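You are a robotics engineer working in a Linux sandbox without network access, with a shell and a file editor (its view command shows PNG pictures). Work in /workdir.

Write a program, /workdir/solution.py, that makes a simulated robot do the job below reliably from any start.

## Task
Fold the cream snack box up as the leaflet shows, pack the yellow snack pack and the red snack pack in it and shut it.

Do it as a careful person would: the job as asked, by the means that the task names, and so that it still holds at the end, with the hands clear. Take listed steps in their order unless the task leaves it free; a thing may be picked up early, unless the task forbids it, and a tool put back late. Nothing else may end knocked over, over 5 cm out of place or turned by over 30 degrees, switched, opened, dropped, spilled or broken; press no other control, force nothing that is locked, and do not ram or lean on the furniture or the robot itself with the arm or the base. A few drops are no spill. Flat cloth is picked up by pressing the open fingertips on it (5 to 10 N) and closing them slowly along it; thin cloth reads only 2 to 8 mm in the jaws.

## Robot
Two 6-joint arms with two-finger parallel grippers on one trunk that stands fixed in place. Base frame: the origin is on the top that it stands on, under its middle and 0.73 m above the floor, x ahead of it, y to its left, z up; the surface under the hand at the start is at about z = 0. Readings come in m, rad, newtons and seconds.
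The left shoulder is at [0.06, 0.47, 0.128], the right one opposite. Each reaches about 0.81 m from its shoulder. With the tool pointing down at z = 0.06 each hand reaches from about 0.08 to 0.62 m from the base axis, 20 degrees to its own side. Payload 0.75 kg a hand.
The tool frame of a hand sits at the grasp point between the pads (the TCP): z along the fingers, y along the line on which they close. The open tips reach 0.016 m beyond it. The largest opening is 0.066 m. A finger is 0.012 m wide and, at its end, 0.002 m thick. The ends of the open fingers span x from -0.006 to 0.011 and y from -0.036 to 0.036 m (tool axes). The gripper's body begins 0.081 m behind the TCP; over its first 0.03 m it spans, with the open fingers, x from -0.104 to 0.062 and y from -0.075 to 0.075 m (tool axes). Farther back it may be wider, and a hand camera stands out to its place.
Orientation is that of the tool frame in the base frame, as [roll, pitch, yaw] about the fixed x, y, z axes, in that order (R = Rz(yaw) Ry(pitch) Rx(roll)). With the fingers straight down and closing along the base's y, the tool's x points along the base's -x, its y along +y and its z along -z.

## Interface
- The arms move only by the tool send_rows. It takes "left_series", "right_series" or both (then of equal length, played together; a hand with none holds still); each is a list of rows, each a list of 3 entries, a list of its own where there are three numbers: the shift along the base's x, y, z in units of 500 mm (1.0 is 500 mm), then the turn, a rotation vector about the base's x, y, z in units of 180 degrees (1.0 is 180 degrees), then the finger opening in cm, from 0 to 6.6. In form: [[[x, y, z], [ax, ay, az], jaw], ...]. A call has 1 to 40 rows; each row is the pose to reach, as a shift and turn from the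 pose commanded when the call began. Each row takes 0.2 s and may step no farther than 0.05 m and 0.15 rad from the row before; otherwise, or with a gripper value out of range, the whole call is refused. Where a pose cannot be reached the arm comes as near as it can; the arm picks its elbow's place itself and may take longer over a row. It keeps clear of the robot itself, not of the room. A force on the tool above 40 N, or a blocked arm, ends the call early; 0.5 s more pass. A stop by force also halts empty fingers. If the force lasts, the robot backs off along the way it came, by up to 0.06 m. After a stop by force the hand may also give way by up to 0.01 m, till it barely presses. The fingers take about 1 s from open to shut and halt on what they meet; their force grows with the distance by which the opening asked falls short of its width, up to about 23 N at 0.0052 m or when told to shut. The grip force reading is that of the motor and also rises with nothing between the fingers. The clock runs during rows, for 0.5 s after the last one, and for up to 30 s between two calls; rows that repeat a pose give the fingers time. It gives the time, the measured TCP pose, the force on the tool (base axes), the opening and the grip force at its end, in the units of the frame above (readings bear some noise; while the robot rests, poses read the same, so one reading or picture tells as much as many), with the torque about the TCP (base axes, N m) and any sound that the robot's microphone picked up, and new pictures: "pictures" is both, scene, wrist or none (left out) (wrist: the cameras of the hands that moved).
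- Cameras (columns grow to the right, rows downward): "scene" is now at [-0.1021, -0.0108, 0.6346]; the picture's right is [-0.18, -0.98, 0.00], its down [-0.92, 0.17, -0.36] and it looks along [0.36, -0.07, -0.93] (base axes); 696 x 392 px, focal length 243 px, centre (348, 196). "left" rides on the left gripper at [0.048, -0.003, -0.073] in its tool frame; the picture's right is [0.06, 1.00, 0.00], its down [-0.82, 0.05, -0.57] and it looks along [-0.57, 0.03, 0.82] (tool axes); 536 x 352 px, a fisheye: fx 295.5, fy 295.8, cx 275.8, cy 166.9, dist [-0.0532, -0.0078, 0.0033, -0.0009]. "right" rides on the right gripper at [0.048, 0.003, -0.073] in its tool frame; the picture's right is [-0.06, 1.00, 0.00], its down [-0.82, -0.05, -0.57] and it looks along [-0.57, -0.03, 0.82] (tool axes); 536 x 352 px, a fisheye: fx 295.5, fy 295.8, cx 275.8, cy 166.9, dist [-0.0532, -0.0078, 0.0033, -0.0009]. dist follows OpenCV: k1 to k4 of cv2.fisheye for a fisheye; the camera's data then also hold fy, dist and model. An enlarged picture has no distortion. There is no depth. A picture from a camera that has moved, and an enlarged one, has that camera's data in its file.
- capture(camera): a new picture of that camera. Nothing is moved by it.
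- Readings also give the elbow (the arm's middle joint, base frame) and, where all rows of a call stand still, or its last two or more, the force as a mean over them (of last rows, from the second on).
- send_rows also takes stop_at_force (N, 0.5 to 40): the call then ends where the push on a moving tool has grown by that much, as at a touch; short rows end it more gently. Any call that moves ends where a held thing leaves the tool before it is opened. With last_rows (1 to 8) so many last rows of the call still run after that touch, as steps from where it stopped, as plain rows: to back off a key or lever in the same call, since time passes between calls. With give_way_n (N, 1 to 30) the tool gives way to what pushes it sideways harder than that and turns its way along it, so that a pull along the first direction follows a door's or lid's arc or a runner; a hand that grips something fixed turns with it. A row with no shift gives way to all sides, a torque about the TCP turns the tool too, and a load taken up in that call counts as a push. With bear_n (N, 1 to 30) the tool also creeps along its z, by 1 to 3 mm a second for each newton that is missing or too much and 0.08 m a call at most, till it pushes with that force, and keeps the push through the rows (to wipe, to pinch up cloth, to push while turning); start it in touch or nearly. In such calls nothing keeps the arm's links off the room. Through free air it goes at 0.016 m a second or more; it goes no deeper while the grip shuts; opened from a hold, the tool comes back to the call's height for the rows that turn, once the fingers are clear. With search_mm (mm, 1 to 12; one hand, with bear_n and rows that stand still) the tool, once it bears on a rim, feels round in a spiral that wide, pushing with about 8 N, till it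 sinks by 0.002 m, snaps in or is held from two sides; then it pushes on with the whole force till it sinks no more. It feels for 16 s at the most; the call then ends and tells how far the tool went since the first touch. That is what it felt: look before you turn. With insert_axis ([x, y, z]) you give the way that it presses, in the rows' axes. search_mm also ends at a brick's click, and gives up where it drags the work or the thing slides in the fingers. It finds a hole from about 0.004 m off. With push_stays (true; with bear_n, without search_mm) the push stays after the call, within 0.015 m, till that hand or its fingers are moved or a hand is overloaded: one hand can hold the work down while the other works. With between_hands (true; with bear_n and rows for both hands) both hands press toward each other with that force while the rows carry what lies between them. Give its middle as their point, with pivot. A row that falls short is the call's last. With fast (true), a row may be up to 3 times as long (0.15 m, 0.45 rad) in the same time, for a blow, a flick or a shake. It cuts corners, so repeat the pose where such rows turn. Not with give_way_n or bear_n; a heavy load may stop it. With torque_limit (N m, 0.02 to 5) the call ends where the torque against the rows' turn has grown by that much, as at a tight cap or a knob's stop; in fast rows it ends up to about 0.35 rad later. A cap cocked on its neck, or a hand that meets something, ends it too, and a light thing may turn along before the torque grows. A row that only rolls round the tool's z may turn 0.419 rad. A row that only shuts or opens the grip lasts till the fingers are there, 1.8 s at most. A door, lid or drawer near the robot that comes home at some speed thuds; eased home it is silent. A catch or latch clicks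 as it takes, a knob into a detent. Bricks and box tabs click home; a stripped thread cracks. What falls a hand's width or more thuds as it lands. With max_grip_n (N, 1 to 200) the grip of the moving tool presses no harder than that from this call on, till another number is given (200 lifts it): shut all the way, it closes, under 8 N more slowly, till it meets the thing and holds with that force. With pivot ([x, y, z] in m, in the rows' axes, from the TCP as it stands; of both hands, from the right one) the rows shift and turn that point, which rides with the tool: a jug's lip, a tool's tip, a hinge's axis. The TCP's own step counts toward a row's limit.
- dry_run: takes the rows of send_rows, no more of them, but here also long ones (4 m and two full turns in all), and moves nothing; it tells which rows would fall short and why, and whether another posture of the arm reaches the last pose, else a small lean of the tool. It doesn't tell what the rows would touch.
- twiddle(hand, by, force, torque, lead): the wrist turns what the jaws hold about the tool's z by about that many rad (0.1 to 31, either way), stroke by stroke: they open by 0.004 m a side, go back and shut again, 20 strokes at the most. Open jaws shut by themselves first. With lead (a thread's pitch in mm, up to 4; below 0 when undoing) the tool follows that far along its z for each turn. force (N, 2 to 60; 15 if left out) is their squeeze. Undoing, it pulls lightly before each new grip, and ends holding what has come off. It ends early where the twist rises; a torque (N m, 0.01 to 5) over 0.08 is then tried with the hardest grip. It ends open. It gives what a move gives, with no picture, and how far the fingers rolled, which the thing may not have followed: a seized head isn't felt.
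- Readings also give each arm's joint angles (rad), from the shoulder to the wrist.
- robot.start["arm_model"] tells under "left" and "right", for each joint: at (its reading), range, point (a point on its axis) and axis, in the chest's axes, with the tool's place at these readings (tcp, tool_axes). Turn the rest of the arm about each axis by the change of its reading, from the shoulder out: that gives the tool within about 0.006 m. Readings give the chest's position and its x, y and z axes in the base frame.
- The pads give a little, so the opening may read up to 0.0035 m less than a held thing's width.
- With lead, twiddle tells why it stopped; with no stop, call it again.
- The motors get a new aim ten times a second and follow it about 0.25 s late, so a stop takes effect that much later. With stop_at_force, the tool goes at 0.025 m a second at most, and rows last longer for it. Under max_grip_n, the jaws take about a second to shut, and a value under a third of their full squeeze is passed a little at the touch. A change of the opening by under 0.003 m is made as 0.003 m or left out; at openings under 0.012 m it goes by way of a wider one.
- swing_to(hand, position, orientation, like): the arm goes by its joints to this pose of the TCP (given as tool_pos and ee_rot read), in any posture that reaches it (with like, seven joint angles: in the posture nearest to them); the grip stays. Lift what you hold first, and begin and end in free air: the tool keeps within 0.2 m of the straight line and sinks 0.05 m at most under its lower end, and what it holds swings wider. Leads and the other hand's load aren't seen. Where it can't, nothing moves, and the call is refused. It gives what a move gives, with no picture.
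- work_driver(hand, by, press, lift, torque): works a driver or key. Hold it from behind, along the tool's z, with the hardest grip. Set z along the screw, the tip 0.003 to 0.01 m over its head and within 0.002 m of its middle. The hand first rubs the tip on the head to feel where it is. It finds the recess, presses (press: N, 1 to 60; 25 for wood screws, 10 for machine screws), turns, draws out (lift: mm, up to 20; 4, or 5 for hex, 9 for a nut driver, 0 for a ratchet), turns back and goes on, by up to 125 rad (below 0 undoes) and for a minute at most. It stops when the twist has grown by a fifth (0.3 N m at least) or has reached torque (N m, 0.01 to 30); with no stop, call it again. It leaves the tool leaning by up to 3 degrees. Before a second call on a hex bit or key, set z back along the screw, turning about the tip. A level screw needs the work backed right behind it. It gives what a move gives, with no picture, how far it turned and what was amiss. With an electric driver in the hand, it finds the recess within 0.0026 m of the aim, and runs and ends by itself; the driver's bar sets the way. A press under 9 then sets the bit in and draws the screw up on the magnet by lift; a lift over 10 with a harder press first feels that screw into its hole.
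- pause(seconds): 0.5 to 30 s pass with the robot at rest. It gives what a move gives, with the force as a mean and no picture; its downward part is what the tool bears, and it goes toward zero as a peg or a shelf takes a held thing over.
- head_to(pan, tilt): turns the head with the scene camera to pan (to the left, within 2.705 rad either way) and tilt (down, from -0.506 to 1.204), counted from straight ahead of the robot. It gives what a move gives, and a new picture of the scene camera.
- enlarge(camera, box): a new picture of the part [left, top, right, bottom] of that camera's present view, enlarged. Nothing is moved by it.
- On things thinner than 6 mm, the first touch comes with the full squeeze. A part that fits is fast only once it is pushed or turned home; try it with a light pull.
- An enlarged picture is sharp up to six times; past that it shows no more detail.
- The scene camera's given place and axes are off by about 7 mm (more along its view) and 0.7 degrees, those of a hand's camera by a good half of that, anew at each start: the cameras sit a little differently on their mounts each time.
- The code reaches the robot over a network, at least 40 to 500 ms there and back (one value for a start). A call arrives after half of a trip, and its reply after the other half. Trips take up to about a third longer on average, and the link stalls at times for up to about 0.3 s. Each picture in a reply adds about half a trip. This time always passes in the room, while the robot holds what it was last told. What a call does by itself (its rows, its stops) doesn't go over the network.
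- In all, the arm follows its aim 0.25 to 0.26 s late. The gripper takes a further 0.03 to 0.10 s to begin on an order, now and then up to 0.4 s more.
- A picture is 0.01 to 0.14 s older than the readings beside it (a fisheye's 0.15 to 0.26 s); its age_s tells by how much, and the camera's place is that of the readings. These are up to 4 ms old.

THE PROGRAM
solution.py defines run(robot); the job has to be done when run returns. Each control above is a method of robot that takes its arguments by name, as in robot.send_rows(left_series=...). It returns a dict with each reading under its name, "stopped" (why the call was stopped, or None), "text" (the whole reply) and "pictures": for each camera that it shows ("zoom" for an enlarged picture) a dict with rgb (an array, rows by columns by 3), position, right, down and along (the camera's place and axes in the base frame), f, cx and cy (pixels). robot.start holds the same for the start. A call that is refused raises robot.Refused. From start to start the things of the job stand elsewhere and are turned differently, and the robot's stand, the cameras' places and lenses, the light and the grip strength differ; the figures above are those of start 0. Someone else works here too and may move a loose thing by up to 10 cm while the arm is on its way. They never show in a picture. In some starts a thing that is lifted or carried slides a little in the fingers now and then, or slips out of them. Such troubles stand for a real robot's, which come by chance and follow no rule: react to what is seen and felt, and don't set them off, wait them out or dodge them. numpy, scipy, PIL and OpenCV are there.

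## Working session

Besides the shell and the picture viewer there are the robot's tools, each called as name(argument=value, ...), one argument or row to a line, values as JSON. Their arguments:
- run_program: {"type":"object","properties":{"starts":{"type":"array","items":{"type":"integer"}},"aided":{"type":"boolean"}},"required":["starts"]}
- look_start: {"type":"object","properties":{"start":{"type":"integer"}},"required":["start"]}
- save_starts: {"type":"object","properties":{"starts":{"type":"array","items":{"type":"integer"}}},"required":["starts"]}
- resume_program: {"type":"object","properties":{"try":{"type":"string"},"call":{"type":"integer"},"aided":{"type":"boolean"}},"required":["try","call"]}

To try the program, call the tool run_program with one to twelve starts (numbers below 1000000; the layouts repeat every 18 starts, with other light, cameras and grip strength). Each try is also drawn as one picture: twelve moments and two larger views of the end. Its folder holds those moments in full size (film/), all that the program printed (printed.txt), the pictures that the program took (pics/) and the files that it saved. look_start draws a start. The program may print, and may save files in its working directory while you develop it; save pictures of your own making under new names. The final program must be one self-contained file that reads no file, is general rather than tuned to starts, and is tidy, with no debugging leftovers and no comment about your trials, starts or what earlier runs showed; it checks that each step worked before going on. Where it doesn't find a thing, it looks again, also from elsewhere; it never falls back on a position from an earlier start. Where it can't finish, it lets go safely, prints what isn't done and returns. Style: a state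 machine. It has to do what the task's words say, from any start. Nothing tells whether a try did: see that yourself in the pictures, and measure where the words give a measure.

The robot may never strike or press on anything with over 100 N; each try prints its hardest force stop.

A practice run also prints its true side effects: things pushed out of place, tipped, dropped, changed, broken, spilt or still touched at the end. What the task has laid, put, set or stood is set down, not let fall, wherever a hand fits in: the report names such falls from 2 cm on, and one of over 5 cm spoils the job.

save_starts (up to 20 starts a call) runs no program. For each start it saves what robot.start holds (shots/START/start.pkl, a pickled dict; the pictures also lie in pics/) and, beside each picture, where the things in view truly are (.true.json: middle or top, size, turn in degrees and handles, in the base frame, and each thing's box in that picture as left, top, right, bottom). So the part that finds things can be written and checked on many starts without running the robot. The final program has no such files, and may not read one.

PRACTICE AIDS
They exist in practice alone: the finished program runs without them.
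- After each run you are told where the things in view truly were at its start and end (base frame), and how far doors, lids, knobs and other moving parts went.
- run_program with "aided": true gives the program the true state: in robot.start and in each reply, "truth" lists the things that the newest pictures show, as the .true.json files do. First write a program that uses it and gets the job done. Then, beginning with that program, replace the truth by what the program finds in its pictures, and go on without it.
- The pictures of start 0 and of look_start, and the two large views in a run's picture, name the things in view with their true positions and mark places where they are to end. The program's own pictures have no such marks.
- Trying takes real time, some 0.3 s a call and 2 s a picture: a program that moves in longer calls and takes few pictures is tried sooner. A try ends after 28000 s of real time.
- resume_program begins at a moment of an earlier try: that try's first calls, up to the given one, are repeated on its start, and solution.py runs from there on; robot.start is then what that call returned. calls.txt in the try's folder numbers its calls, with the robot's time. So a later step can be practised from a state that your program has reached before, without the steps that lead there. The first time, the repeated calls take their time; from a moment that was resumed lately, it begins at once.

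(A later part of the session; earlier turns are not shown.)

```bash
cd /workdir; cat src/e_eyes.py
```

```text
# ---------------------------------------------------------------- finding the other things

PACK, BOARD, LEAFLET = np.array([54, 122, 22]) * MM, np.array([190, 170, 9]) * MM, np.array([420, 193, 265]) * MM
LABEL, LABEL_OFF = np.array([44, 40]) * MM, 21 * MM
LABEL_LINES = np.array([(14.5, 12.5, 2.5), (18, 4, 2.5), (11, -6.5, 4), (7, -15, 2.5)]) * MM  # half length, height, half height
COLOURS = {'yellow': lambda r, g, b: np.minimum(r, g) - b - 1.5 * np.maximum(r - g - .3, 0), 'red': lambda r, g, b: r - np.maximum(g, b)}


SHAPES = {'board': polygon(np.array([(-.5, -.5, 1), (.5, -.5, 1), (.5, .5, 1), (-.5, .5, 1)]) * BOARD, .012),
          'leaflet': polygon(np.array([(-.5, -.05, .9), (-.5, -.5, 0), (.5, -.5, 0), (.5, -.05, .9)]) * LEAFLET, .012, False),
          'edge': polygon([(0, -.5, 0), (0, .5, 0)], .012, False)}


def solids_of(name, place):
    centre, R = place * [1, 1, 0], about(2, place[2])
    if name == 'board':
        return [(centre + Z * BOARD[2] / 2, R, BOARD / 2)]
    slope, size = np.degrees(np.arctan2(LEAFLET[1] / 2, LEAFLET[2])), np.array([LEAFLET[0], 6 * MM, np.hypot(LEAFLET[1] / 2, LEAFLET[2])])
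    return [(centre + R @ (LEAFLET * [0, s / 4, .5]), R @ turn(X, s * slope), size / 2) for s in (1, -1)]


def colourful(rgb, colour):
    return COLOURS[colour](*np.moveaxis(np.log(rgb + np.float32(12)), -1, 0))


def labels(view, colour, on_table):
    """Points of the table's area at which a label of this colour may lie, likeliest first."""
    rgb, points = view.top(np.array([.15, 0, .028]), .55, 3 * MM)
    level = cv2.GaussianBlur(colourful(rgb, colour), (0, 0), 3.5) * (on_table(points) > 0)
    peaks = np.argwhere((level == cv2.dilate(level, np.ones((21, 21)))) & (level > .4))
    return [points[i, j] for i, j in sorted(peaks, key=lambda peak: -level[tuple(peak)])[:4]]


def shows_print(view, box):
    """Whether the three orange nuts that are printed on the lid show where they should."""
    lid = box['lid']
    points = [[lid.at(x + dx, .1035 + dy, -CARD / 2) for dx in (-.006, .006) for dy in (-.003, .003)] for x in (-.036, 0, .036, -.066, .066)]
    levels = colourful(view.read(view.rgb, view.project(np.array(points))), 'yellow').mean(1)
    return np.median(levels[:3]) > levels[3:].min() + .2


def read_label(view, colour, near):
    """The pack whose label lies near this point, at its height, as a solid; None if there is none."""
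    step = .5 * MM
    rgb, points = view.top(near, .06, step)
    level = colourful(rgb, colour)
    peak = np.quantile(level, .95)
    mask = cv2.morphologyEx(np.uint8(level > .72 * peak), cv2.MORPH_CLOSE, np.ones((5, 5)))
    outlines = cv2.findContours(mask, cv2.RETR_EXTERNAL, cv2.CHAIN_APPROX_NONE)[0]
    if peak < .6 or not outlines:
        return None
    mask = cv2.drawContours(0 * mask, [max(outlines, key=cv2.contourArea)], 0, 1, -1)
    pixels = np.argwhere(cv2.morphologyEx(mask, cv2.MORPH_OPEN, cv2.getStructuringElement(cv2.MORPH_ELLIPSE, (17, 17))))
    if not .8 < len(pixels) * step ** 2 / LABEL.prod() < 1.25:
        return None
    offsets = (pixels - pixels.mean(0)) @ [step, 1j * step]
    yaws = np.angle(-(offsets ** 4).sum()) / 4 + np.arange(4) * np.pi / 2
    ink, local = -level[tuple(pixels.T)], offsets * np.exp(-1j * yaws)[:, None]
    inner = np.abs(np.stack([local[0].real, local[0].imag])).max(0) < 18 * MM
    text = np.any([(np.abs(local.real) < length) & (np.abs(local.imag - y) < height) for length, y, height in LABEL_LINES], 0)
    match = [np.corrcoef(ink[inner], lines[inner])[0, 1] for lines in text]
    R = about(2, yaws[np.argmax(match)])
    return (points[tuple(pixels.T)].mean(0) + R @ [0, LABEL_OFF, -PACK[2] / 2], R, PACK / 2) if max(match) > .25 else None


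# ---------------------------------------------------------------- what is known of the scene

HEAD_TILT = 1.2
ANYWHERE = places(np.arange(-.05, .4, .015), np.arange(-.42, .43, .015), np.radians(np.arange(0, 360, 5)))
CALIBRATION_SPREAD = np.r_[[.04] * 6, [.012] * 3, [.003] * 3, [.008] * 3]
CORNERS = np.array(list(itertools.product((-1, 1), repeat=3)))
ROUND = unit([way for way in itertools.product((-1, 0, 1), repeat=3) if any(way)])
BODIES = [centre + CORNERS * (size + 4 * MM) @ axes.T for centre, axes, size in ROBOT] + [
    (x, y, 0) + np.vstack([about(2, np.arange(16) * np.pi / 8) @ (radius + 8 * MM, 0, z) for z in (0, top)]) for x, y, radius, top in POSTS]
FINGERS_IN_VIEW = np.int32([[(186, 98), (192, 145), (146, 352), (0, 352), (0, 168)], [(358, 98), (355, 145), (410, 352), (536, 352), (536, 168)]])


def balls(centres, radii):
    return (centres[:, None] + radii[:, None, None] * ROUND).reshape(-1, 3)


class World:
    """The box, the solids of the other things and the table's edges, kept up by looking."""

    def __init__(self, rig):
        self.rig, self.box, self.things, self.spots = rig, None, {'unseen': [(Z * .1, np.eye(3), np.array([1, 1, .17]))]}, {}
        self.edges = [(-X, .065)]  # the robot's foot stands on the table, so it reaches back that far
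        self.mount, self.head, self.pending = np.zeros(6), None, {}

    def imagined(self, box):
        world = copy.copy(self)
        world.box = box
        return world

    def but(self, *names):
        return [solid for name, solids in self.things.items() if name not in names for solid in solids]

    def sheets(self):
        """The box's panels as last seen, and as the step under way is expected to leave them."""
        moved = {name for crease in self.pending for name in family(crease)}
        return self.box.solids() + self.box.bent(self.pending).solids(moved) if self.box else []

    def on_table(self, points):
        """How far inside the table's edges each point lies."""
        return np.min([limit - points @ normal for normal, limit in self.edges], 0)

    def hide_robot(self, view, arms):
        for body in BODIES:
            view.hide(body)
        for arm in arms:
            at = spheres(arm.side, arm.joints() + arm.offset, arm.opening()) + arm.shift
            view.hide(balls(np.array([SHOULDER[arm.side], at[-len(UPPER_AT) - 1]]), np.array([.06, .05])))
            for part in slice(0, FINGERS, 2), slice(1, FINGERS, 2), slice(FINGERS, WHOLE_HAND), slice(WHOLE_HAND - 1, -len(UPPER_AT)):
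                view.hide(balls(at[part], RADII[part] + 4 * MM))

    def head_view(self, picture):
        view = View(picture)
        view.p, view.R = view.pose(self.mount)
        self.hide_robot(view, self.rig.arms)
        return view

    def wide(self, pan=None):
        reply = self.rig.call('capture', camera='scene') if pan is None else self.rig.call('head_to', pan=pan, tilt=HEAD_TILT)
        self.head = self.head_view(reply['pictures']['scene'])
        return self.head

    def zoom(self, points, margin):
        u, size = self.head.project(points), self.head.rgb.shape[1::-1]
        u, margin = np.column_stack([u.real, u.imag]), margin / self.head.pixel(points.mean(0))
        low = np.clip(u.min(0) - margin, 0, np.subtract(size, 40))
        corners = np.r_[low, np.clip(u.max(0) + margin, low + 40, size)]
        return self.head_view(self.rig.call('enlarge', camera='scene', box=[int(v) for v in corners])['pictures']['zoom'])

    def hand_picture(self, arm):
        """A picture of the hand's camera, and where that camera is said to sit from the fingertips."""
        self.rig.call('pause', seconds=.5)
        picture = self.rig.call('capture', camera=arm.side)['pictures'][arm.side]
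        (p, R), (eye, axes) = arm.reading(), View.given(picture)
        return picture, (eye - p) @ R - Z * TIP, R.T @ axes

    def hand_view(self, arm):
        (picture, eye, axes), (p, R) = self.hand_picture(arm), arm.pose()
        view = View(picture, p + R @ eye, R @ axes)
        view.p, view.R = view.pose(arm.mount)
        cv2.fillPoly(view.free, FINGERS_IN_VIEW, 0)
        self.hide_robot(view, [self.rig.other(arm)])
        return view, (arm.joints(), eye, axes)

    def find_blank(self):
        """Find the flat blank, and take the head camera's true height and tilt from it."""
        for pan in 0, .5, -.5:
            box = search_box(self.wide(pan), Box(.15, 0., 0.), ANYWHERE, .015, 40)
            if Outline(self.head, box).share(self.head)[0] > .55:
                self.wide(0)
                view, fixed = self.zoom(box.corners(), .025), np.zeros(len(CREASES))
                box, _ = refine(view, box, np.r_[PLACE_SPREAD * 9, fixed, np.zeros(6)], (12, 8, 5))
                box, _ = refine(view, box, np.r_[PLACE_SPREAD * 9, fixed, .005, .005, .008, .01, .01, .01], (8, 5, 3, 2, 2))
                if Outline(view, box).share(view)[0] > .75:
                    p, R = View.given(view.picture)
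                    self.box, self.mount = box, np.r_[(view.p - p) @ R, rotvec(R.T @ view.R)]
                    return
        raise Retry('the flat box is nowhere to be seen')

    def find_surroundings(self):
        view, self.things, self.spots, self.edges = self.wide(), {}, {}, self.edges[:1]
        lines = np.array([(d * np.cos(a), d * np.sin(a), a) for a in np.radians(np.arange(-18, 19, 1.5)) for d in np.arange(.2, .6, .01)])
        for score, place in search(view, *SHAPES['edge'], lines, .01, 6):
            normal = about(2, place[2]) @ X
            if score > .6 and self.box.centre @ normal < place[:2] @ normal[:2] - .05:
                self.edges.append((normal, place[:2] @ normal[:2]))
        self.find_thing('leaflet', places(np.arange(.25, .65, .012), np.arange(-.55, .55, .012), np.radians(np.arange(-130, -49, 4))))
        for colour in COLOURS:
            self.find_pack(colour)
        x, y, _ = np.mean([self.things[colour][0][0] for colour in COLOURS], 0)
        near = np.arange(-.12, .12, .012)
        self.find_thing('board', places(x + near, y + near, np.radians(np.arange(0, 180, 5))))

    def find_thing(self, name, candidates):
        """Take the best of these places for the thing, if it shows there clearly better than where it was.

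        Where another place fits it about as well, that is kept clear of too.
        """
        candidates = candidates[self.on_table(candidates) > .06]
        if len(candidates):
            (score, place), *others = search(self.head, *SHAPES[name], candidates, .012, 4)
            known = search(self.head, *SHAPES[name], self.spots[name][None], 3 * MM, 1)[0][0] if name in self.spots else 0
            if score > max(.55, known + .25):
                rivals = [other for fit, other in others if fit > score - .04 and .04 < np.linalg.norm((other - place)[:2]) < .2]
                self.spots[name], self.things[name] = place, [solid for at in [place] + rivals[:1] for solid in solids_of(name, at)]

    def nearby(self, view, box):
        """The box where it best fits, should someone have moved it."""
        return search_box(view, box, around(box.state()[:3], .012, 10, .17), .012)

    def look(self):
        """Bring the box's state up to date; a step may have left its creases as expected or as they were."""
        guesses, loose = [self.box] + [self.box.bent(self.pending)] * bool(self.pending), self.pending
        shown = ['floor'] + [name for name in CREASES if self.box.corners([name])[:, 2].max() > .01] + [
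            name for crease in loose for name in family(crease)]
        self.wide()
        for attempt, enough in enumerate((.72, .68, .64, .6)):
            view = self.zoom(np.vstack([box.corners(PANELS if attempt else shown) for box in guesses]), .03)
            view.learn_card(guesses[0])
            fits = [(box, score) for box, score in (fit_box(view, guess, loose) for guess in guesses) if not closed(box) or shows_print(view, box)]
            box, _ = max(fits, key=lambda fit: fit[1], default=(None, 0))
            if box and Outline(view, box).share(view)[0] > enough:
                break
            guesses = [search_box(self.head, guess, ANYWHERE, .015, 40) if attempt == 1 else self.nearby(self.head, guess) for guess in guesses]
            loose = CREASES if attempt else loose
        else:
            raise Retry('the box is not to be made out')
        self.box, self.pending = box, {}
        for name, place in list(self.spots.items()):
            self.find_thing(name, around(place, .012, 9, .2))

    def follow(self, guess, loose):
        """Bring the box's place and the loose creases up to date while the hands are lowering the lid."""
        self.wide()
        view = self.zoom(guess.corners(), .05)
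        view.learn_card(guess)
        held, near = {name: angle for name, angle in guess.angles.items() if name not in loose}, around(guess.state()[:3], .008, 5, .25)
        starts = [search_box(view, guess.bent({'lid': guess.angles['lid'] + off}), near, .008, 4) for off in (-10, -3, 4)]
        box, _ = max((fit_box(view, start, loose, held) for start in starts), key=lambda fit: fit[1])
        self.box = box if Outline(view, box).share(view)[0] > .6 else guess

    def confirm(self):
        """Make sure, just before touching it, that the box has not been moved."""
        view = self.wide()
        moved = self.nearby(view, self.box)
        if (np.abs(moved.corners(['floor']) - self.box.corners(['floor'])).max() > 5 * MM
                and Outline(view, moved).score(view, .6) > Outline(view, self.box).score(view, .6) + 15):
            self.box = moved
            raise Retry('the box has been moved')

    def rest_height(self, point):
        """How high the face lies on which a pack at this point rests."""
        if self.in_box(point):
            return CARD
        return BOARD[2] * ('board' not in self.things or distance(point * [1, 1, 0], self.things['board']) < .01)

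    def packed(self):
        return [colour for colour in COLOURS if colour in self.things and self.in_box(self.things[colour][0][0])]

    def in_box(self, point):
        return bool((np.abs((point - self.box.centre) @ self.box.R)[:2] < (.094, .085)).all())

    def across_box(self, colour):
        return (self.things[colour][0][0] - self.box.centre) @ self.box.R[:, 0]

    def well_laid(self, colour):
        """Whether the pack lies lengthwise in one half of the box, clear of where the wings and the flap go."""
        centre, axes, size = self.things[colour][0]
        x, y, _ = ((centre + np.array([(1, 1, 0), (1, -1, 0), (-1, 1, 0), (-1, -1, 0)]) * size @ axes.T - self.box.centre) @ self.box.R).T
        return bool((x * np.sign(x.mean())).min() > -6 * MM and np.abs(x).max() < .084 and y.min() > -.064 and y.max() < .088)

    def find_pack(self, colour):
        for pan in None, .5, -.5:
            for point in labels(self.wide(pan), colour, self.on_table):
                point = point * [1, 1, 0] + Z * (self.rest_height(point) + PACK[2])
                pack = read_label(self.zoom(point[None], .07), colour, point)
                if pack:
                    self.things[colour] = [pack]
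                    return pan and self.wide(0)
        self.wide(0)
        raise Retry(f'the {colour} snack pack is nowhere to be seen')

    def viewpoints(self, arm, used, count):
        """Postures, as unlike as may be, in which the flat blank tells the hand's camera well where it is."""
        view, (_, eye, axes) = self.hand_view(arm)
        aims = np.array([(*self.box.at(x, y), far) for x in (-70, 70) for y in (-140, -50, 50) for far in (.2, .28)])
        R, aims = np.repeat(POKERS[0], len(aims), 0), np.tile(aims, (len(POKERS[0]), 1))
        cameras = aims[:, :3] - R @ axes @ unit([0, -.2, 1]) * aims[:, 3:]
        q = solve(arm.side, cameras - R @ eye, R)
        at = spheres(arm.side, q, OPEN)
        fit = (strain(q) < .6) & (at[:, 0, 2] > .055) & (np.min([own_room(at), room(at, self.but()), headroom(at)], 0) > .04)
        points, out, _ = (part[RIM_CUT][::2] for part in self.box.rim())
        rays = points - cameras[fit, None]
        view.p, view.R, view.free[:] = np.zeros(3), np.eye(3), 1
        cv2.fillPoly(view.free, FINGERS_IN_VIEW, 0)
        seen = view.read(view.free, view.project(rays @ (R @ axes)[fit])) * np.all([from_robot(points - rays * t) > .01 for t in (.03, .15, .3)], 0)
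        normals = unit(np.cross(rays, np.cross(Z, out))) * (seen / np.linalg.norm(rays, axis=-1))[..., None]
        J = np.concatenate([normals, np.cross(rays, normals)], -1) * view.picture['f']
        doubt = np.sqrt(np.linalg.inv(np.swapaxes(J, 1, 2) @ J + np.eye(6)).diagonal(0, 1, 2)[:, :3].sum(1))
        q = q[fit][doubt < max(1.2 * MM, np.quantile(doubt, .25) if len(doubt) else 0)]
        if len(q) < count:
            raise Retry('a hand cannot get a view of the box')
        picks = list(used) or [q[np.argmin(np.linalg.norm(q - q.mean(0), axis=1))]]
        while len(picks) < len(used) + count:
            picks.append(q[np.argmax(np.linalg.norm((q[:, None] - picks) * [1.5, 1.5, 1.5, .8, 1, .4], axis=-1).min(1))])
        return picks[len(used):]

    def sight(self, arm):
        """Where the hand's camera truly is, told by the flat blank in its picture; None if it doesn't show."""
        view, reading = self.hand_view(arm)
        outline, (p, R), fits = Outline(view, self.box), (view.p, view.R), []
        turns = np.radians(places(np.arange(-8, 8.1), np.arange(-8, 8.1), np.arange(-8, 8.1, 2)))
        u = view.project(outline.points[::2], np.hstack([0 * turns, turns]))
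        scores = view.edges(u, outline.normals[::2], 4, .1).sum(1)
        for _ in range(4):
            best = turns[np.argmax(scores)]
            scores[np.abs(turns - best).max(1) < .04] = -np.inf
            view.p, view.R = p, R @ matrix(best)
            _, information = refine(view, self.box, np.r_[np.zeros(3 + len(CREASES)), [.012] * 3, [.05] * 3], (14, 10, 7, 5, 3, 2, 2))
            outline = Outline(view, self.box)
            fits.append((outline.score(view), *outline.share(view), view.p, view.R, information))
        _, share, points, p, R, information = max(fits, key=lambda fit: fit[0])
        view.p, view.R = p, R
        if share > .8 and points > 50:
            spread = np.linalg.inv(information) / 2 + np.diag([.4 * MM] * 3 + [.002] * 3) ** 2
            return *reading, p, R, np.linalg.inv(np.linalg.cholesky(spread))


def calibrate(arm, sights):
    """Fit the offsets of the arm's joints, base and camera to its sights; returns how badly each is met."""
    q, eye, axes, seen_at, seen_axes, weights = map(np.array, zip(*sights))

    def misses(x):
        *_, p, R = links(arm.side, q + x[:6])
        p, R = p + x[6:9] + apply(R, eye + axes @ x[9:12]), R @ axes @ matrix(x[12:])
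        back = np.swapaxes(seen_axes, 1, 2)
        return apply(weights, np.hstack([apply(back, p - seen_at), rotvec(back @ R)]))

    x = least_squares(lambda x: np.r_[misses(x).ravel(), x / CALIBRATION_SPREAD], np.r_[arm.offset, arm.shift, arm.mount],
                      loss='soft_l1', f_scale=2, x_scale=CALIBRATION_SPREAD).x
    held = arm.joints_for(arm.p, arm.R)
    arm.offset, arm.shift, arm.mount = np.split(x, [6, 9])
    arm.p, arm.R = arm.pose_at(held)
    return np.sqrt((misses(x) ** 2).mean(1))
```

```bash
cd /workdir; cat src/f_hands.py src/h_lid.py
```

```text
# ---------------------------------------------------------------- what the hands do

PARKED = np.array([0, -.1, 1.4, 0, 1.8, 0])
JOINT_STEP = np.array([.1, .09, .1, .14, .14, .14])
HOLD_FORCE = 20


def finger(R, width=0., side=None):
    """The four corners of a fingertip from the hand's point, and the edges that rise from them.

    Shut, both fingers count as one; of open ones, that on the given side.
    """
    faces = ((-2 * MM, -.445), (2 * MM, .445))
    if width:
        faces = np.sign(R[:, 1] @ side) * np.array([(width / 2 - .75 * MM, .0875), (width / 2 + 1.25 * MM, .445)])
    corners = np.array([(x * 6 * MM, y, 0) for x in (1, -1) for y, _ in faces])
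    edges = np.array([(x * .36, slope, -1) for x in (1, -1) for _, slope in faces])
    return corners @ R.T, edges @ R.T


def behind_edge(panel, along, tip, outward, depth, short=0.):
    """Where the hand is when its finger, `depth` past the free edge, bears on the panel from outside."""
    corners, edges = tip
    slope = -(edges @ outward) / edges[:, 2]
    i = np.argmax(slope - .02 * corners[:, 2] / MM)
    flank = unit(Z - outward * slope[i])
    down = flank if flank @ panel.inner > 0 else panel.out
    return panel.at(along, panel.high[1] - short, -CARD / 2) - down * depth - corners[i]


def behind_face(panel, along, out, tip):
    """Where the hand is when its fingertip is over this point of the outer face and bears on it."""
    p = panel.at(along, out) - tip[0].mean(0)
    return p + panel.inner * short_of(panel, p, tip)


def short_of(panel, p, tip):
    """How far a finger of the hand at p is from the panel's outer face."""
    corners, edges = tip
    local = ((p + corners + edges * np.arange(0, 70, 2)[:, None, None] * MM).reshape(-1, 3) - panel.origin) @ panel.axes
    over = np.all((local[:, :2] > panel.low) & (local[:, :2] < panel.high), 1)
    return -local[over if over.any() else slice(4), 2].max() - CARD / 2


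def sole(tip):
    """How far the lowest corner of a fingertip lies under the hand's point."""
    return -tip[0][:, 2].min()


def arm_spheres(arm, readings, width):
    return spheres(arm.side, readings + arm.offset, width) + arm.shift


def spread_over(items, count):
    return [items[i] for i in np.linspace(0, len(items) - 1, count).astype(int)]


class Hands:
    """Moves that the steps are made of."""

    def __init__(self, world):
        self.world, self.rig = world, world.rig

    def hazard(self, arm, path, width, beside):
        """What it costs to take an arm through these joint angles, past the box and the other arm's spheres."""
        at, sheets = arm_spheres(arm, path, max(width, arm.width)), self.world.sheets()
        guard = own_room(spheres(arm.side, path, max(width, arm.width)))
        gaps = [guard, room(at, self.world.but() + sheets), headroom(at), *(between(at, other) for other in beside)]
        costs = crowding(np.min(gaps, 0), .05) + 10 * (guard < 5 * MM) + (5 * np.maximum(strain(path) - .9, 0)) ** 2 + .015
        return costs[1:].sum(0) + 10 * crossings(at, sheets)

    def route(self, arm, goal, width, beside):
        """The joint angles along a clear route through free air: the best of a few plain ones, improved by trial."""
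        start, chance = arm.joints_for(arm.p, arm.R), np.random.default_rng(0)

        def raised(q, by):
            return q - np.array([0, 1, -.3, 0, -.3, 0]) * by

        def path(vias):
            stops = [start, *vias, goal]
            return np.vstack([start] + [np.linspace(a, b, int(np.ceil(np.abs((b - a) / JOINT_STEP).max())) + 1)[1:]
                                        for a, b in zip(stops, stops[1:])])

        def cheapest_of(routes):
            return min(((self.hazard(arm, path(vias), width, beside), np.array(vias)) for vias in routes), key=lambda pair: pair[0])

        cost, vias = cheapest_of([[raised(start, a), raised(goal, b)] for a, b in itertools.product((0, .25, .5), repeat=2)]
                                 + [[raised(start, a), np.r_[waist, PARKED[1:]], raised(goal, b)]
                                    for a, b, waist in itertools.product((0, .25), (0, .25), (start[0], goal[0]))])
        for spread in np.geomspace(.3, .08, 14):
            if cost > 1.5:
                nudges = chance.normal(0, spread, (10, *vias.shape)) * (chance.random((10, len(vias), 1)) < .6)
                cost, vias = cheapest_of([vias, *vias + nudges])
        return np.vstack([path(vias)[1:], goal])

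    def travel(self, goals):
        """Take arms to their joint angles and openings; together, unless they would come too near each other."""
        ends = {arm: [arm_spheres(arm, *end) for end in ((arm.joints(), arm.width), goals.get(arm)) if end] for arm in self.rig.arms}
        paths = {arm: self.route(arm, *goal, ends[self.rig.other(arm)]) for arm, goal in goals.items()}
        turns = [[arm] for arm in paths]
        if len(paths) == 2:
            times = np.arange(max(map(len, paths.values())))
            gaps = between(*(arm_spheres(arm, path[np.minimum(times, len(path) - 1)], OPEN) for arm, path in paths.items()))
            turns = [list(paths)] if gaps.min() > min(.05, gaps[0], gaps[-1]) - 4 * MM else turns
        for arms in turns:
            for arm in arms:
                arm.bias = np.zeros(6)
            self.rig.move({arm: [Way(*arm.pose_at(q), goals[arm][1], np.zeros(3)) for q in paths[arm]] for arm in arms}, step=None)

    def reach(self, ways):
        """Bring each hand through free air to its way."""
        self.travel({arm: (arm.joints_for(way.p, way.R), way.width or 0.) for arm, way in ways.items()})

    def park(self):
        """Put the arms out of the head camera's way; after a stop, tell the robot anew where they are to be."""
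        self.travel({arm: (PARKED, arm.width) for arm in self.rig.arms if np.abs(arm.joints_for(arm.p, arm.R) - PARKED).max() > 1e-4})
        for arm in self.rig.arms:
            if arm.unsure:
                arm.swing(PARKED)

    def press(self, arm, p, force, tip=None):
        """Set a fingertip down with the hand over the surface point p; tell how much too high it reads."""
        p = p + Z * sole(tip or finger(arm.R))
        arm.move([Way(p + Z * 8 * MM), Way(p + Z * 3 * MM), Way(p, force=-Z * force)])
        for _ in range(4):
            if arm.felt()[2] > .6 * force:
                return arm.pose()[0][2] - p[2]
            arm.go(arm.p - Z * 2.5 * MM)
        raise Retry('the fingertips met nothing')

    def lift_off(self, *arms):
        ways = {}
        for arm in arms:
            p, height, arm.bias = arm.pose()[0], HOVER, np.zeros(6)
            while height > .01 and strain(arm.joints_for(p + Z * height, arm.R)) > .9:
                height -= .01
            ways[arm] = [Way(p + Z * 3 * MM, force=np.zeros(3)), Way(p + Z * height)]
        if ways:
            self.rig.move(ways)

    def leave(self, *arms):
        self.lift_off(*arms)
        self.park()

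    def way_out(self, arm):
        """The point to which a hand gets away best in a straight line."""
        p, other = arm.pose()[0], self.rig.other(arm)
        ways = unit(np.vstack([ROUND[ROUND[:, 2] >= 0], -arm.R[:, 2], Z - arm.R[:, 2]]))
        path = arm.joints_for(np.linspace(p, p + ways * .08, 9), arm.R)
        costs = self.hazard(arm, path, arm.width, [arm_spheres(other, other.joints(), other.width)])
        return p + ways[np.argmin(costs - 2 * ways[:, 2] + 2 * ways @ arm.R[:, 2])] * .08

    def withdraw(self):
        """Let go of whatever the hands are at, draw them back and park them; a move that fails is passed over."""
        moves = (lambda arm: arm.go(arm.pose()[0], force=np.zeros(3)),
                 lambda arm: arm.go(width=min(OPEN, arm.opening() + .016) if arm.opening() > MM else 0., max_grip_n=200),
                 lambda arm: arm.move([Way(arm.p + Z * 4 * MM), Way(self.way_out(arm))]))
        for move, arm in itertools.product(moves, [arm for arm in self.rig.arms if arm.pose()[0][2] < .22]):
            with contextlib.suppress(Retry):
                move(arm)
        try:
            self.park()
        except Retry:
            for arm in self.rig.arms:
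                arm.swing(PARKED)


class Step(Hands):
    """A piece of work on the box as it now stands: its `roles`, the angles `expected` after it, and how to `play` it."""

    roles, expected, movable = (), {}, True

    def __init__(self, world):
        super().__init__(world)
        self.box = world.box

    @staticmethod
    def jointly(lead, helper):
        return 0.

    def cast(self, R=np.eye(3), t=np.zeros(3), bound=np.inf):
        """The cost of the step and the hands' parts in it, were the box turned and shifted like this."""
        return cast(self.world, self.roles, R, t, bound, self.jointly)

    def through(self, names, keys, step=5):
        """The box at short steps while the named creases go from their present angles through the keys."""
        keys = np.array([[self.box.angles[name] for name in names], *keys], float)
        rows = [np.linspace(a, b, int(np.abs(b - a).sum() / step) + 2)[1:] for a, b in zip(keys, keys[1:])]
        return [self.box.bent(dict(zip(names, row))) for row in np.vstack([keys[:1], *rows])]

    def held(self, lead, xs, ys, best=(0, 0), weight=.1, push=np.zeros(3), panels=('floor',)):
        """The leading role, and that of a hand which holds flat card down at one of these spots, and pushes along it."""
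        tools, costs = POKERS
        strokes = [((x, y), [Key(self.box.at(x, y, 3), box, force=push - Z * HOLD_FORCE) for box in lead.boxes], tools,
                    costs + weight * np.hypot(x - best[0], y - best[1]) / 50) for x in xs for y in ys]
        return lead, Role(strokes, 0., panels)

    def take_up(self, hold, pusher, over):
        """Bring both hands over their places and hold the box down."""
        spot = self.box.at(*hold.label, 3)
        self.reach({hold.arm: Way(spot, hold.R).raised(), pusher: over})
        self.world.confirm()
        self.press(hold.arm, spot, HOLD_FORCE)


# ---------------------------------------------------------------- the lid's wings and flap

# The stages of a crimp: the wing's angle, the slant of the jaws to the lid, how far in the rear finger
# bears (mm), how far it leans the lid, and the push along the lid (N).
CRIMP = ((0, 48, 20, 0, 0), (0, 48, 23, 5, 0), (0, 48, 34, 5, 1), (80, 52, 43, 5, 3), (90, 55, 50, 5, 5), (100, 55, 59, 5, 6),
         (112, 61, 58, 5, 3), (130, 71, 57, 5, 2), (150, 81, 55, 5, 2), (168, 86, 53, 5, 1), (95, 86, 51, 4, 0))


def endwise(outward, normal, end, tilts, best):
    """Orientations with the jaws on either face, pointing at a crease or tilted towards its end, and their costs."""
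    ways = np.array(list(itertools.product((1, -1), tilts)), float)
    tools = [frame(-outward * np.cos(t) - end * np.sin(t), normal * flip) for flip, t in zip(ways[:, 0], np.radians(ways[:, 1]))]
    return np.array(tools), .01 * np.abs(np.abs(ways[:, 1]) - best)


class Twist(Step):
    """Take a wing or the flap between the fingers and turn it about its crease."""

    def __init__(self, world, name, angle):
        super().__init__(world)
        self.name, self.angle, panel, up = name, angle, self.box[name], self.box['lid'].out
        self.rest = rests_at(angle - 12) if angle > self.box.angles[name] else self.box.angles[name] * .8
        self.expected = {name: self.rest, 'back wall': self.box.angles['back wall'] * (.7 if name == 'lid flap' else 1)}
        end, tilts, along = (panel.along, (-36, -18, 0, 18, 36), 0.) if name == 'lid flap' else (up, (35, 50, 62, 74), np.sign(panel.along @ up) * .04)
        keys = [Key(panel.at(along, .06) + up * .03 * (name != 'lid flap'), self.box)] + [
            Key(box[name].at(along, .016), box, R) for box, R in map(self.swung, np.linspace(self.box.angles[name], angle, 4))]
        self.roles = self.held(Role([(along, keys, *endwise(panel.out, panel.inner, end, tilts, 0))], .02, ['lid', name]),
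                               (-50, 0, 50), (-50, 0, 40), weight=.05)

    def swung(self, angle):
        """The box with the panel at this angle, and the turn that takes it there; the lid goes back as the flap bends."""
        name = self.name
        back = min(max(angle - self.box.angles[name], 0) * .16 * (name == 'lid flap'), max(self.box.angles['back wall'] - 15, 0))
        box = self.box.bent({name: angle, 'back wall': self.box.angles['back wall'] - back})
        return box, box[name].axes @ self.box[name].axes.T

    def play(self, lead, hold):
        pusher, now = lead.arm, self.box.angles[self.name]

        def way(angle, width, back=0.):
            box, rotation = self.swung(angle)
            return Way(box[self.name].at(lead.label, .014) - rotation @ lead.R[:, 2] * back, rotation @ lead.R, width)

        self.take_up(hold, pusher, way(now, .04, .06).raised())
        pusher.move([way(now, .04, .06), way(now, .04), way(now, .006)])
        pusher.move([way(angle, .006) for angle in np.linspace(now, self.angle, 25)], step=None)
        self.rig.call('pause', seconds=4)
        self.note('twisted', pusher)
        pusher.go(width=.016)
        pusher.move([way(angle, .016) for angle in np.linspace(self.angle, self.rest, 8)] + [way(self.rest, .03), way(self.rest, .03, .06)])
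        self.leave(pusher, hold.arm)


class Crimp(Step):
    """With one finger behind the lid, wedge a standing wing over with the other; then roll on and pinch."""

    def __init__(self, world, name, narrowest):
        super().__init__(world)
        self.name, self.narrowest, self.expected = name, narrowest, {name: 95}
        flat, up = self.box.bent({name: 0})[name], self.box['lid'].out
        strokes = [(along, [self.stages(along)[i][0] for i in (0, 1, 3, 5, 7, 9, 11, 12)], *endwise(-flat.inner, flat.out, up, (0, 20, 35, 50, 60), 30))
                   for along in (0., np.sign(flat.along @ up) * .025)]
        self.roles = self.held(Role(strokes, OPEN, LID + [name], hover=0.), (-50, 0, 50), (-30, 20, 55), (0, 55), .2)

    def stages(self, along):
        """For the approach round the lid's side and for each stage: the key, the opening of the jaws and their push."""
        stages, name, now = [], self.name, self.box.angles[self.name]
        for angle, slant, reach, lean, push in CRIMP:
            slant -= np.clip(64 - now, 0, 10) * (angle < 90)
            box = self.box.bent({'back wall': self.box.angles['back wall'] + lean, 'lid': self.box.angles['lid'] + lean / 2})
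            flat, bent = box.bent({name: 0})[name], box.bent({name: max(angle, now)})
            rotation = turn(flat.along, slant) @ box.move('lid')[0] @ self.box.move('lid')[0].T
            line, behind = turn(flat.along, slant) @ flat.out, flat.at(along, -reach * MM, -CARD / 2)
            width = OPEN if angle <= 100 else (bent[name].at(along, flat.high[1], -CARD / 2) - behind) @ line
            stages.append((Key(behind + line * width / 2, bent, rotation), width, -flat.out * push))
        first, flat = stages[0][0], self.box.bent({name: 0})[name]
        return [(first._replace(p=first.p + flat.out * out - flat.inner * back), OPEN, np.zeros(3))
                for out, back in ((.055, .04), (0, .025))] + stages

    def play(self, lead, hold):
        pusher, holder = lead.arm, hold.arm
        clear, start, *ways, loose = (Way(key.p, key.turn @ lead.R, width if width == OPEN else max(width - 7 * MM, self.narrowest), force)
                               for key, width, force in self.stages(lead.label))
        self.take_up(hold, pusher, clear)
        pusher.move([start])
        for way in ways:
            self.rig.move({pusher: [way], holder: [Way(force=-Z * 25 - way.force * [1, 1, 0] * .8)]}, step=.004)
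            self.note('crimp', pusher)
        self.rig.call('pause', seconds=4)
        self.rig.move({pusher: [loose], holder: [Way(force=-Z * HOLD_FORCE)]}, step=.005)
        self.note('crimp loose', pusher)
        pusher.move([ways[0], start, clear], step=.01)
        self.note('crimp clear', pusher)
        self.leave(holder)
```

```bash
cd /workdir; cat src/i_shut.py src/k_job.py
```

```text
# ---------------------------------------------------------------- packing and shutting

CARRY_HEIGHT, TUCK_WIDTH = .085, .043
PACK_RIM = np.array(list(itertools.product((-.5, .5), np.linspace(-.5, .5, 5), (-.5, .5)))) * PACK


class Pack(Step):
    """Take a pack by its width and lay it lengthwise in the box, x mm from the middle."""

    def __init__(self, world, colour, xs):
        super().__init__(world)
        self.colour, self.xs, (centre, axes, _) = colour, xs, world.things[colour][0]
        least, strokes = np.degrees(wrap(2 * (self.box.yaw - np.arctan2(axes[1, 0], axes[0, 0]))) / 2), []
        tools, costs = astride(axes[:, 0], tilts=(-32, -18, 0, 18, 32), weight=.8)
        solids = self.box.solids(family('back wall')) + world.but('board', *COLOURS)

        def risk(label):
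            at = np.array([key.p + PACK_RIM @ (key.turn @ axes).T for key in self.keys(centre, *label, 13)[1:-1]])
            return crowding(min(distance(at, solids).min(), from_robot(at).min())) + label[2] + abs(label[1]) / 900

        for x, angle in itertools.product(xs, (least, least - 180, least + 180)):
            cost, label = min((risk(label), label) for label in itertools.product([x], [angle], (0, .1, .2, .3)))
            strokes.append((label, self.keys(centre, *label, 5), tools, costs + cost))
        self.roles = Role(strokes, PACK[0], ['floor', 'left side', 'right side'], ['board', *COLOURS]),

    def cast(self, R=np.eye(3), t=np.zeros(3), bound=np.inf):
        """The pack stays where it is while the box is shifted."""
        world = self.world.imagined(self.box.placed(*(R @ self.box.centre + t)[:2], self.box.yaw + rotvec(R)[2]))
        return cast(world, Pack(world, self.colour, self.xs).roles, bound=bound)

    def keys(self, centre, x, angle, detour, count):
        """From the grip up, across in a bow that leads away from the lid, and down."""
        grip, goal, bow = centre - Z * 2 * MM, self.box.at(x, 12, 12), -self.box.R @ Y * 2 * detour
        across = [Key((grip + (goal - grip) * t + bow * t * (1 - t)) * [1, 1, 0] + Z * CARRY_HEIGHT, self.box, turn(Z, angle * t))
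                  for t in np.linspace(0, 1, count)]
        return [Key(grip, self.box), *across, Key(goal, self.box, turn(Z, angle))]

    def play(self, lead):
        (x, angle, detour), arm, (centre, axes, _) = lead.label, lead.arm, self.world.things[self.colour][0]
        label, ahead = centre + axes @ [0, -LABEL_OFF, PACK[2] / 2], lead.R[:, 0]
        over = centre + Z * .045
        self.reach({arm: Way(over + ahead * max((label - over) @ ahead - .008, 0), lead.R, OPEN)})
        arm.settle()
        self.world.confirm()
        seen = read_label(self.world.hand_view(arm)[0], self.colour, label)
        if not seen:
            arm.go(arm.p + Z * .035)
            seen = read_label(self.world.hand_view(arm)[0], self.colour, label)
        turned = np.degrees(rotvec(seen[1] @ axes.T)[2]) if seen else 0
        if not seen or np.linalg.norm(seen[0] - centre) > .015 or abs(turned) > 10:
            self.world.things[self.colour] = [seen] if seen else self.world.things[self.colour]
            raise Retry(f'the {self.colour} snack pack is not where it was')
        self.note('seen %s %.1f' % ((seen[0] - centre) * 1e3, turned), arm)
        grip, *carried, laid = (Way(key.p, key.turn @ turn(Z, turned) @ lead.R) for key in self.keys(seen[0], x, angle - turned, detour, 9))
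        arm.go(grip.p + Z * .025, grip.R)
        arm.settle(MM)
        arm.go(grip.p)
        arm.go(width=0., max_grip_n=14)
        if not self.holds(arm):
            raise Retry(f'the {self.colour} snack pack is not between the fingers')
        arm.bias = np.zeros(6)
        try:
            arm.move(carried, step=.03, carrying=True)
            arm.settle()
            self.world.confirm()
            self.note('over', arm)
            self.lay(arm, laid)
        except Retry:
            if self.holds(arm):
                nearest = np.argmin([np.linalg.norm(way.p - arm.pose()[0]) for way in carried])
                arm.move(carried[nearest::-1], step=.03, carrying=True)
                self.lay(arm, grip)
            raise
        self.leave(arm)

    @staticmethod
    def holds(arm):
        return abs(arm.opening() - PACK[0]) < 6 * MM

    @staticmethod
    def lay(arm, way):
        arm.move([Way(way.p + Z * 8 * MM), Way(way.p, force=-Z * 3)], carrying=True)
        arm.go(width=.062, force=np.zeros(3), max_grip_n=200)


class Shut(Step):
    """One hand lowers the lid and then backs the box; the other holds it first, and then tucks the flap in."""

    expected = dict(zip(LID, (88, 92, 87)))

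    def __init__(self, world):
        super().__init__(world)
        now, back = self.box.angles['lid'], self.box.R @ Y
        self.boxes = self.through(LID[:2], np.maximum([(66, 30), (84, 39), (90, 46), (90, 56)], (0, now)), 6)
        self.leans = [turn(self.box.R @ X, -np.interp(box.bend(LID[:2]), (60, 135), (56, 40))) for box in self.boxes]
        self.early = sum(box.angles['lid'] <= max(46, now) + .01 for box in self.boxes)
        pokers = np.array([turn(back, tilt) @ turn(Z, roll) @ frame(-Z, back) for tilt in (0, -20, 20) for roll in range(0, 360, 30)])
        keys = [Key(behind_face(box['lid'], 0, .085, finger(lean @ pokers[0])) - box['lid'].inner * .004, box, lean)
                for i in (0, self.early // 2, self.early - 1, -1) for box, lean in [(self.boxes[i], self.leans[i])]]
        slid = self.box.placed(*self.box.at(0, -18)[:2], self.box.yaw)  # the box gives way while it isn't held
        tucks = [key for key, *_ in self.tucking(slid)]
        keys = [keys[0]._replace(p=self.clear_behind(keys[0].p)), *keys[1:], Key(slid.at(0, 100, 30), tucks[4].box, self.leans[-1])]
        pinches = []
        for side, sign in SIDES.items():
            tools, costs = astride(self.box.R @ X * sign, tilts=(-44, -32, 32, 44), weight=0)
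            fit = (tools[:, 2, 0] > 0) & (tools[..., 2] @ back > 0)
            pinches.append((side, [Key(self.box.at(94 * sign, -38, 30), key.box) for key in keys[:3]], tools[fit], costs[fit]))
        self.roles = (Role([(None, keys, pokers, np.repeat([0, .1, .1], 12))], 0., LID),
                      Role(pinches, .01, ['floor', 'left side', 'right side', 'left front ear', 'right front ear'] + FRONT,
                           meets=[(0, 0), (1, 0), (2, 0)]),
                      Role([(None, [key._replace(p=key.p + Z * .004) for key in tucks[:5:2]], *astride(back, weight=.6))],
                           TUCK_WIDTH, LID[1:] + FRONT, meets=[(3, 0), (4, 0), (4, 2)]))

    def clear_behind(self, p):
        back = self.box.R @ Y
        return p + back * (((self.box.corners(family('lid')) - p) @ back).max() + .022)

    @staticmethod
    def tucking(standing):
        """The key, the opening of the jaws and their push at each stage, astride the flap's crease."""
        stages, now, across = [], min(standing.angles['lid flap'], 80), standing.R @ X
        for lid, flap, push in ((56, now, 0), (62, now + 4, 0), (68, 85, 3), (70, 106, 6), (81, 106, 6)):
            box = standing.bent(dict(zip(LID, (90, lid, flap))))
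            low, top = box['lid flap'].at(0, .025, -CARD / 2), box['lid']
            out, inner = (low - top.at(0, 0, -CARD / 2)) @ top.axes[:, 1:]
            out -= np.sqrt((TUCK_WIDTH - 1.5 * MM) ** 2 - inner ** 2)
            high = top.at(0, out, -CARD / 2)
            _, y, z = (high - low) @ box.R
            stages.append((Key((low + high) / 2, box, turn(across, np.degrees(np.arctan2(z, y)))), TUCK_WIDTH,
                           box['lid flap'].inner * push - Z * min(push, 1.5)))
        box, lean = standing.bent(dict(zip(LID, (90, 82, 90)))), turn(across, 10)
        return stages + [(Key(box['lid'].at(0, out + .002, -CARD / 2) - lean @ box.R @ Y * .032, box, lean), WIDE, -Z * 2)]

    def play(self, lead, pinch, tuck):
        pusher, holder, world, spot = lead.arm, pinch.arm, self.world, self.box.at(94 * SIDES[pinch.label], -38, 30)
        ways = [Way(behind_face(box['lid'], 0, .085, finger(lean @ lead.R)), lean @ lead.R, 0., box['lid'].inner * 3)
                for box, lean in zip(self.boxes, self.leans)]
        start = self.clear_behind(ways[0].p)
        self.reach({holder: Way(spot, pinch.R, .03).raised(), pusher: Way(start, ways[0].R).raised()})
        world.confirm()
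        holder.go(spot)
        holder.settle()
        holder.go(width=0.)
        holder.go(force=-Z * 8)
        pusher.go(start)
        pusher.move(ways[:self.early], step=None)
        self.note('lowered', pusher)
        holder.move([Way(force=np.zeros(3)), Way(width=.02), Way(spot - pinch.R[:, 2] * .07)])
        pusher.move(ways[self.early - 1:], step=None)

        def stages(guess):
            world.follow(guess, LID[1:])
            if np.linalg.norm(world.box.centre - self.box.centre) > .045 or world.box.angles['lid'] < 35:
                raise Retry('the lid has not come down')
            return [Way(key.p, key.turn @ world.box.R @ self.box.R.T @ tuck.R, width, force) for key, width, force in self.tucking(world.box)]

        first, second, *_ = stages(self.boxes[-1].bent({'lid': 48}).placed(*self.box.at(0, -10)[:2], self.box.yaw))
        self.reach({holder: first.raised(.04)})
        holder.move([first, second], step=.01)
        self.note('astride', holder)
        _, _, *rest = stages(world.box.bent({'lid': 62, 'lid flap': world.box.angles['lid flap'] + 4}))
        back, behind = world.box.R @ Y, behind_face(world.box['back wall'], 0, .03, finger(pusher.R))
        pusher.move([Way(pusher.p + Z * .012, force=np.zeros(3)), Way(behind + back * .025 + Z * .06), Way(behind + back * .02), Way(behind)])
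        for i, way in enumerate(rest):
            self.rig.move({holder: [way], pusher: [Way(force=-back * max(way.force @ back - 1.5, 0))]}, step=.005)
            if i in (1, 2):
                pusher.settle()
                holder.settle()
            self.note('tuck', holder)
        pusher.go(pusher.p + back * .015)
        world.box = world.box.bent(dict(zip(LID, (50, 45, 70))))  # as it stands if it springs open
        self.leave(pusher, holder)


class PressShut(Step):
    """Press down a lid whose flap is in."""

    expected, movable = Shut.expected, False

    def __init__(self, world):
        super().__init__(world)
        self.spot = self.box.at(0, -58, 54)
        self.roles = Role([(None, [Key(self.spot + Z * .025, self.box)], POKERS[0], 6 * POKERS[1])], 0., LID),

    def play(self, lead):
        self.reach({lead.arm: Way(self.spot, lead.R).raised()})
        self.world.confirm()
        lead.arm.move([Way(self.spot + Z * .035), Way(self.spot + Z * sole(finger(lead.R)), force=-Z * 4)], step=.006)
        self.leave(lead.arm)


# ---------------------------------------------------------------- which steps are due
# Each function gives, by name, the steps that the box as it stands calls for; `tries` counts those that were made.

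def lies_flat(world, tries, wall):
    """Whether the fold of a wall has yet to be started; if that fails twice, it is raised all the same."""
    return world.box.bend(family(wall)[:2]) < 7 and tries[Tip, wall] < tries[Raise, wall] + 2


def sides_due(world, tries):
    """A side that lies flat is first lifted a little, so that a finger gets under its edge."""
    steps = {}
    for name in 'left side', 'right side':
        if world.box.angles[name] < 4.5 and tries[Raise, f'{name} a little'] <= 2 * tries[Raise, name] + 1:
            steps[f'{name} a little'] = Raise(world, [name], [(30,)], {name: 10}, ((0, 30), (0, 15)), 26, (8, 14), hold=.5, step=3.5)
        elif world.box.angles[name] < 82 - 2 * min(tries[Raise, name], 4):
            expected = {name: 88} | dict.fromkeys(family(name)[1:], -20)
            steps[name] = Raise(world, [name], [(149,)], expected, ((135, 148), (8, 10)), 11, (8, 16), hold=10, jam=20)
    return steps


def ears_due(world, tries):
    """The ears, back ones first; then the sides once more, which have given way a little."""
    angles = world.box.angles
    for end in 'back', 'front':
        steps = {name: Ear(world, name, min(157 + 5 * tries[Ear, name], 165))
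                 for name in (f'left {end} ear', f'right {end} ear') if angles[name] < 86 - 3 * tries[Ear, name]}
        if steps:
            return steps
    return {f'{name} again': Raise(world, [name], [(94 + 5 * n,)], {name: 88}, ((0,), (4,)), 11, (6, 16, -4), hold=.5)
            for name in ('left side', 'right side') for n in [tries[Raise, f'{name} again']] if angles[name] < 86 - 2 * n}


def front_due(world, tries):
    name = 'front wall'
    if latched(world.box):
        return {}
    if lies_flat(world, tries, name):
        return {name: Tip(world, name, min(38 + 8 * tries[Tip, name], 60))}
    if world.box.angles[name] < 30:
        return {name: Raise(world, FRONT, [(30, 8, 8), (60, 10, 12), (92, 12, 14)], dict(zip(FRONT, (49, 3, 6))), ((0, 100), (4, 4.5)),
                            7 + 3 * min(tries[Raise, name], 3), (16, 8, 26), short=2 * MM)}
    return {name: Roll(world)}


def back_due(world, tries):
    name = 'back wall'
    if world.box.angles[name] > 33 and world.box.bend(LID[:2]) > 52:
        return {}
    if lies_flat(world, tries, name):
        return {name: Tip(world, name, min(42 + 8 * tries[Tip, name], 60))}
    flap = world.box.angles['lid flap']
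    n = 3 if flap < 25 else 2  # a folded flap is pushed at its crease
    return {name: Raise(world, LID[:n], [(92, 8, 0)[:n], (92, 45, 1)[:n]], dict(zip(LID, (42, 21, flap * (n < 3)))), ((0, 100), (1.5, 2)),
                        4 + min(tries[Raise, name], 3), (26, 16), short=2 * MM, step=3)}


def wings_due(world, tries):
    return {name: Twist(world, name, 125) if world.box.angles[name] < 52 else Crimp(world, name, max(.018 - .006 * tries[Crimp, name], .007))
            for name in ('left lid wing', 'right lid wing') if world.box.angles[name] < 87}


def flap_due(world, tries):
    name = 'lid flap'
    return {name: Twist(world, name, min(128 + 6 * tries[Twist, name], 140))} if world.box.angles[name] < 55 else {}


def packs_due(world, _):
    for colour, other in itertools.permutations(COLOURS):
        if colour in world.things and not world.well_laid(colour):
            return {colour: Pack(world, colour, (-36 * np.sign(world.across_box(other)),) if other in world.packed() else (-36, 36))}
    return {}


def lid_due(world, tries):
    if not closed(world.box):
        return {'lid': Shut(world)}
    pressed = tries[PressShut, 'lid']
    return {'lid': PressShut(world)} if not pressed or world.box.bend(LID[:2]) < 179 - 1.5 * pressed else {}


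def come_undone(box):
    """The states whose work on the open lid has yet to be done, or has been lost."""
    lid, angles = box.bend(LID[:2]), box.angles
    lost = {'back': lid < 38, 'wings': min(angles['left lid wing'], angles['right lid wing']) < 76, 'flap': angles['lid flap'] < 45}
    return [state for state in lost if lost[state] and lid < 110]


# ---------------------------------------------------------------- the state machine

SIGHTS = 10
State = collections.namedtuple('State', 'aim due limit following')
STATES = {
    'survey': State('finding the box and the snack packs', None, 4, 'calibrate'),
    'calibrate': State('finding where the hands truly are', None, 12, 'sides'),
    'sides': State('raising the sides', sides_due, 20, 'ears'),
    'ears': State('folding the ears in', ears_due, 28, 'front'),
    'front': State('rolling the front wall in', front_due, 20, 'back'),
    'back': State('raising the back wall', back_due, 16, 'wings'),
    'wings': State('folding the wings in', wings_due, 20, 'flap'),
    'flap': State('folding the flap in', flap_due, 10, 'pack'),
    'pack': State('packing the snack packs', packs_due, 16, 'shut'),
    'shut': State('shutting the lid', lid_due, 14, 'check'),
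    'check': State('seeing that the lid stays shut', None, 6, 'done'),
}


class Job(Hands):
    """Each pass through a state does the one step that is due, sees what came of it and names the next state."""

    def __init__(self, world):
        super().__init__(world)
        self.state, self.shifts, self.last = 'survey', 0, None
        self.visits, self.tries = collections.Counter(), collections.Counter()
        self.sights, self.visited = {arm.side: [] for arm in self.rig.arms}, {arm.side: [] for arm in self.rig.arms}

    def run(self):
        handlers, troubled = {'survey': self.survey, 'calibrate': self.calibrate, 'pack': self.pack, 'check': self.check}, False
        while self.state != 'done':
            self.visits[self.state] += 1
            if self.visits[self.state] > STATES[self.state].limit:
                raise GiveUp('it went wrong too often')
            try:
                if troubled:
                    self.recover()
                troubled, self.state = False, handlers.get(self.state, self.work)()
            except Retry as trouble:
                print(f'While {STATES[self.state].aim}: {trouble}')
                troubled = True

    def ahead(self):
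        """The present state and those that follow it."""
        return list(STATES.values())[list(STATES).index(self.state):]

    def recover(self):
        self.withdraw()
        if self.state != 'survey':
            self.world.look()

    def survey(self):
        self.park()
        self.world.find_blank()
        self.world.find_surroundings()
        return 'calibrate'

    def calibrate(self):
        for arm in self.rig.arms:
            sights, visited = self.sights[arm.side], self.visited[arm.side]
            if len(sights) < SIGHTS:
                fresh = []
                for q in self.world.viewpoints(arm, visited, SIGHTS - len(sights)):
                    visited.append(q)
                    self.travel({arm: (q - arm.offset, OPEN)})
                    sight = self.world.sight(arm)
                    if sight:
                        fresh.append(sight)
                        calibrate(arm, sights + fresh)
                self.park()
                self.world.confirm()
                sights += fresh
                while len(sights) > 3 and (misses := calibrate(arm, sights)).max() > 3:
                    del sights[np.argmax(misses)]
                return 'calibrate'
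        self.world.look()
        return 'sides'

    def work(self):
        """Do the easiest of the steps that are due, or first shift the box to where it is easier."""
        for state in come_undone(self.world.box):
            if STATES[state] not in self.ahead():
                return state
        steps = STATES[self.state].due(self.world, self.tries)
        if not steps:
            return STATES[self.state].following
        if self.last not in [(type(step), name) for name, step in steps.items()]:
            for arm in self.rig.arms:
                arm.tried.clear()
        plans = {name: (cost + step.movable * site_cost(step, np.eye(3), np.zeros(3)), parts)
                 for name, step in steps.items() for cost, parts in [step.cast(bound=HOPELESS)]}
        name = min(plans, key=lambda name: plans[name][0])
        step, (cost, parts) = steps[name], plans[name]
        shift = self.plan_shift(step, cost) if step.movable and cost > (EASY, HARD, HARD, np.inf)[self.shifts] else None
        self.told(name, step, cost, parts, shift)
        if not shift and cost >= HOPELESS:
            raise GiveUp('the hands cannot get at the box')
        self.last, self.shifts = (type(step), name), self.shifts + 1 if shift else 0
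        step, parts = shift or (step, parts)
        self.world.pending = step.expected
        for part in parts:
            part.arm.tried.append(part.q)
        step.play(*parts)
        self.tries[type(step), name] += 1
        self.world.look()
        return self.state

    def pack(self):
        for colour in COLOURS:
            try:
                self.world.find_pack(colour)
            except Retry:  # the lid may hang over it; then the box is shifted, and the hand's camera looks before it grips
                if colour not in self.world.things:
                    raise
        state = self.work()
        if state == 'shut':
            self.world.things = {name: solids for name, solids in self.world.things.items() if name not in COLOURS}
        return state

    def check(self):
        self.rig.call('pause', seconds=10)
        self.world.pending = Shut.expected
        self.world.look()
        return 'shut' if lid_due(self.world, self.tries) else 'done'

    def outlook(self, step, count=6):
        """The steps that would follow this one if all went as expected."""
        world, steps = self.world.imagined(self.world.box.bent(step.expected)), []
        for state in self.ahead()[:-1]:
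            while len(steps) < count and (due := state.due(world, self.tries)):
                steps.append(next(iter(due.values())))
                world = world.imagined(world.box.bent(steps[-1].expected))
                if not steps[-1].expected:
                    break
        return steps

    def plan_shift(self, step, cost):
        """The move that takes the box to the best place for this step, and the hands' parts in it; or None."""
        best = np.inf, None
        for total, goal in shifts_for(step, cost, self.outlook(step))[:40]:
            if total < best[0]:
                move = (Carry if walls(self.world.box) else Drag)(self.world, goal)
                effort, parts = move.cast(bound=min(cost / 2 + .3, HARD, best[0] - total))
                best = (total + effort, (move, parts)) if parts else best
        return best[1]


def run(robot):
    job = Job(World(Rig(robot)))
    try:
        job.run()
        print('The box is folded, packed and shut.')
    except GiveUp as reason:
        try:
            job.withdraw()
        except Retry as trouble:
            print(f'The hands could not be drawn back: {trouble}')
        print(f'Stopped, as {reason}. Not done:', '; '.join(state.aim for state in job.ahead()))
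```

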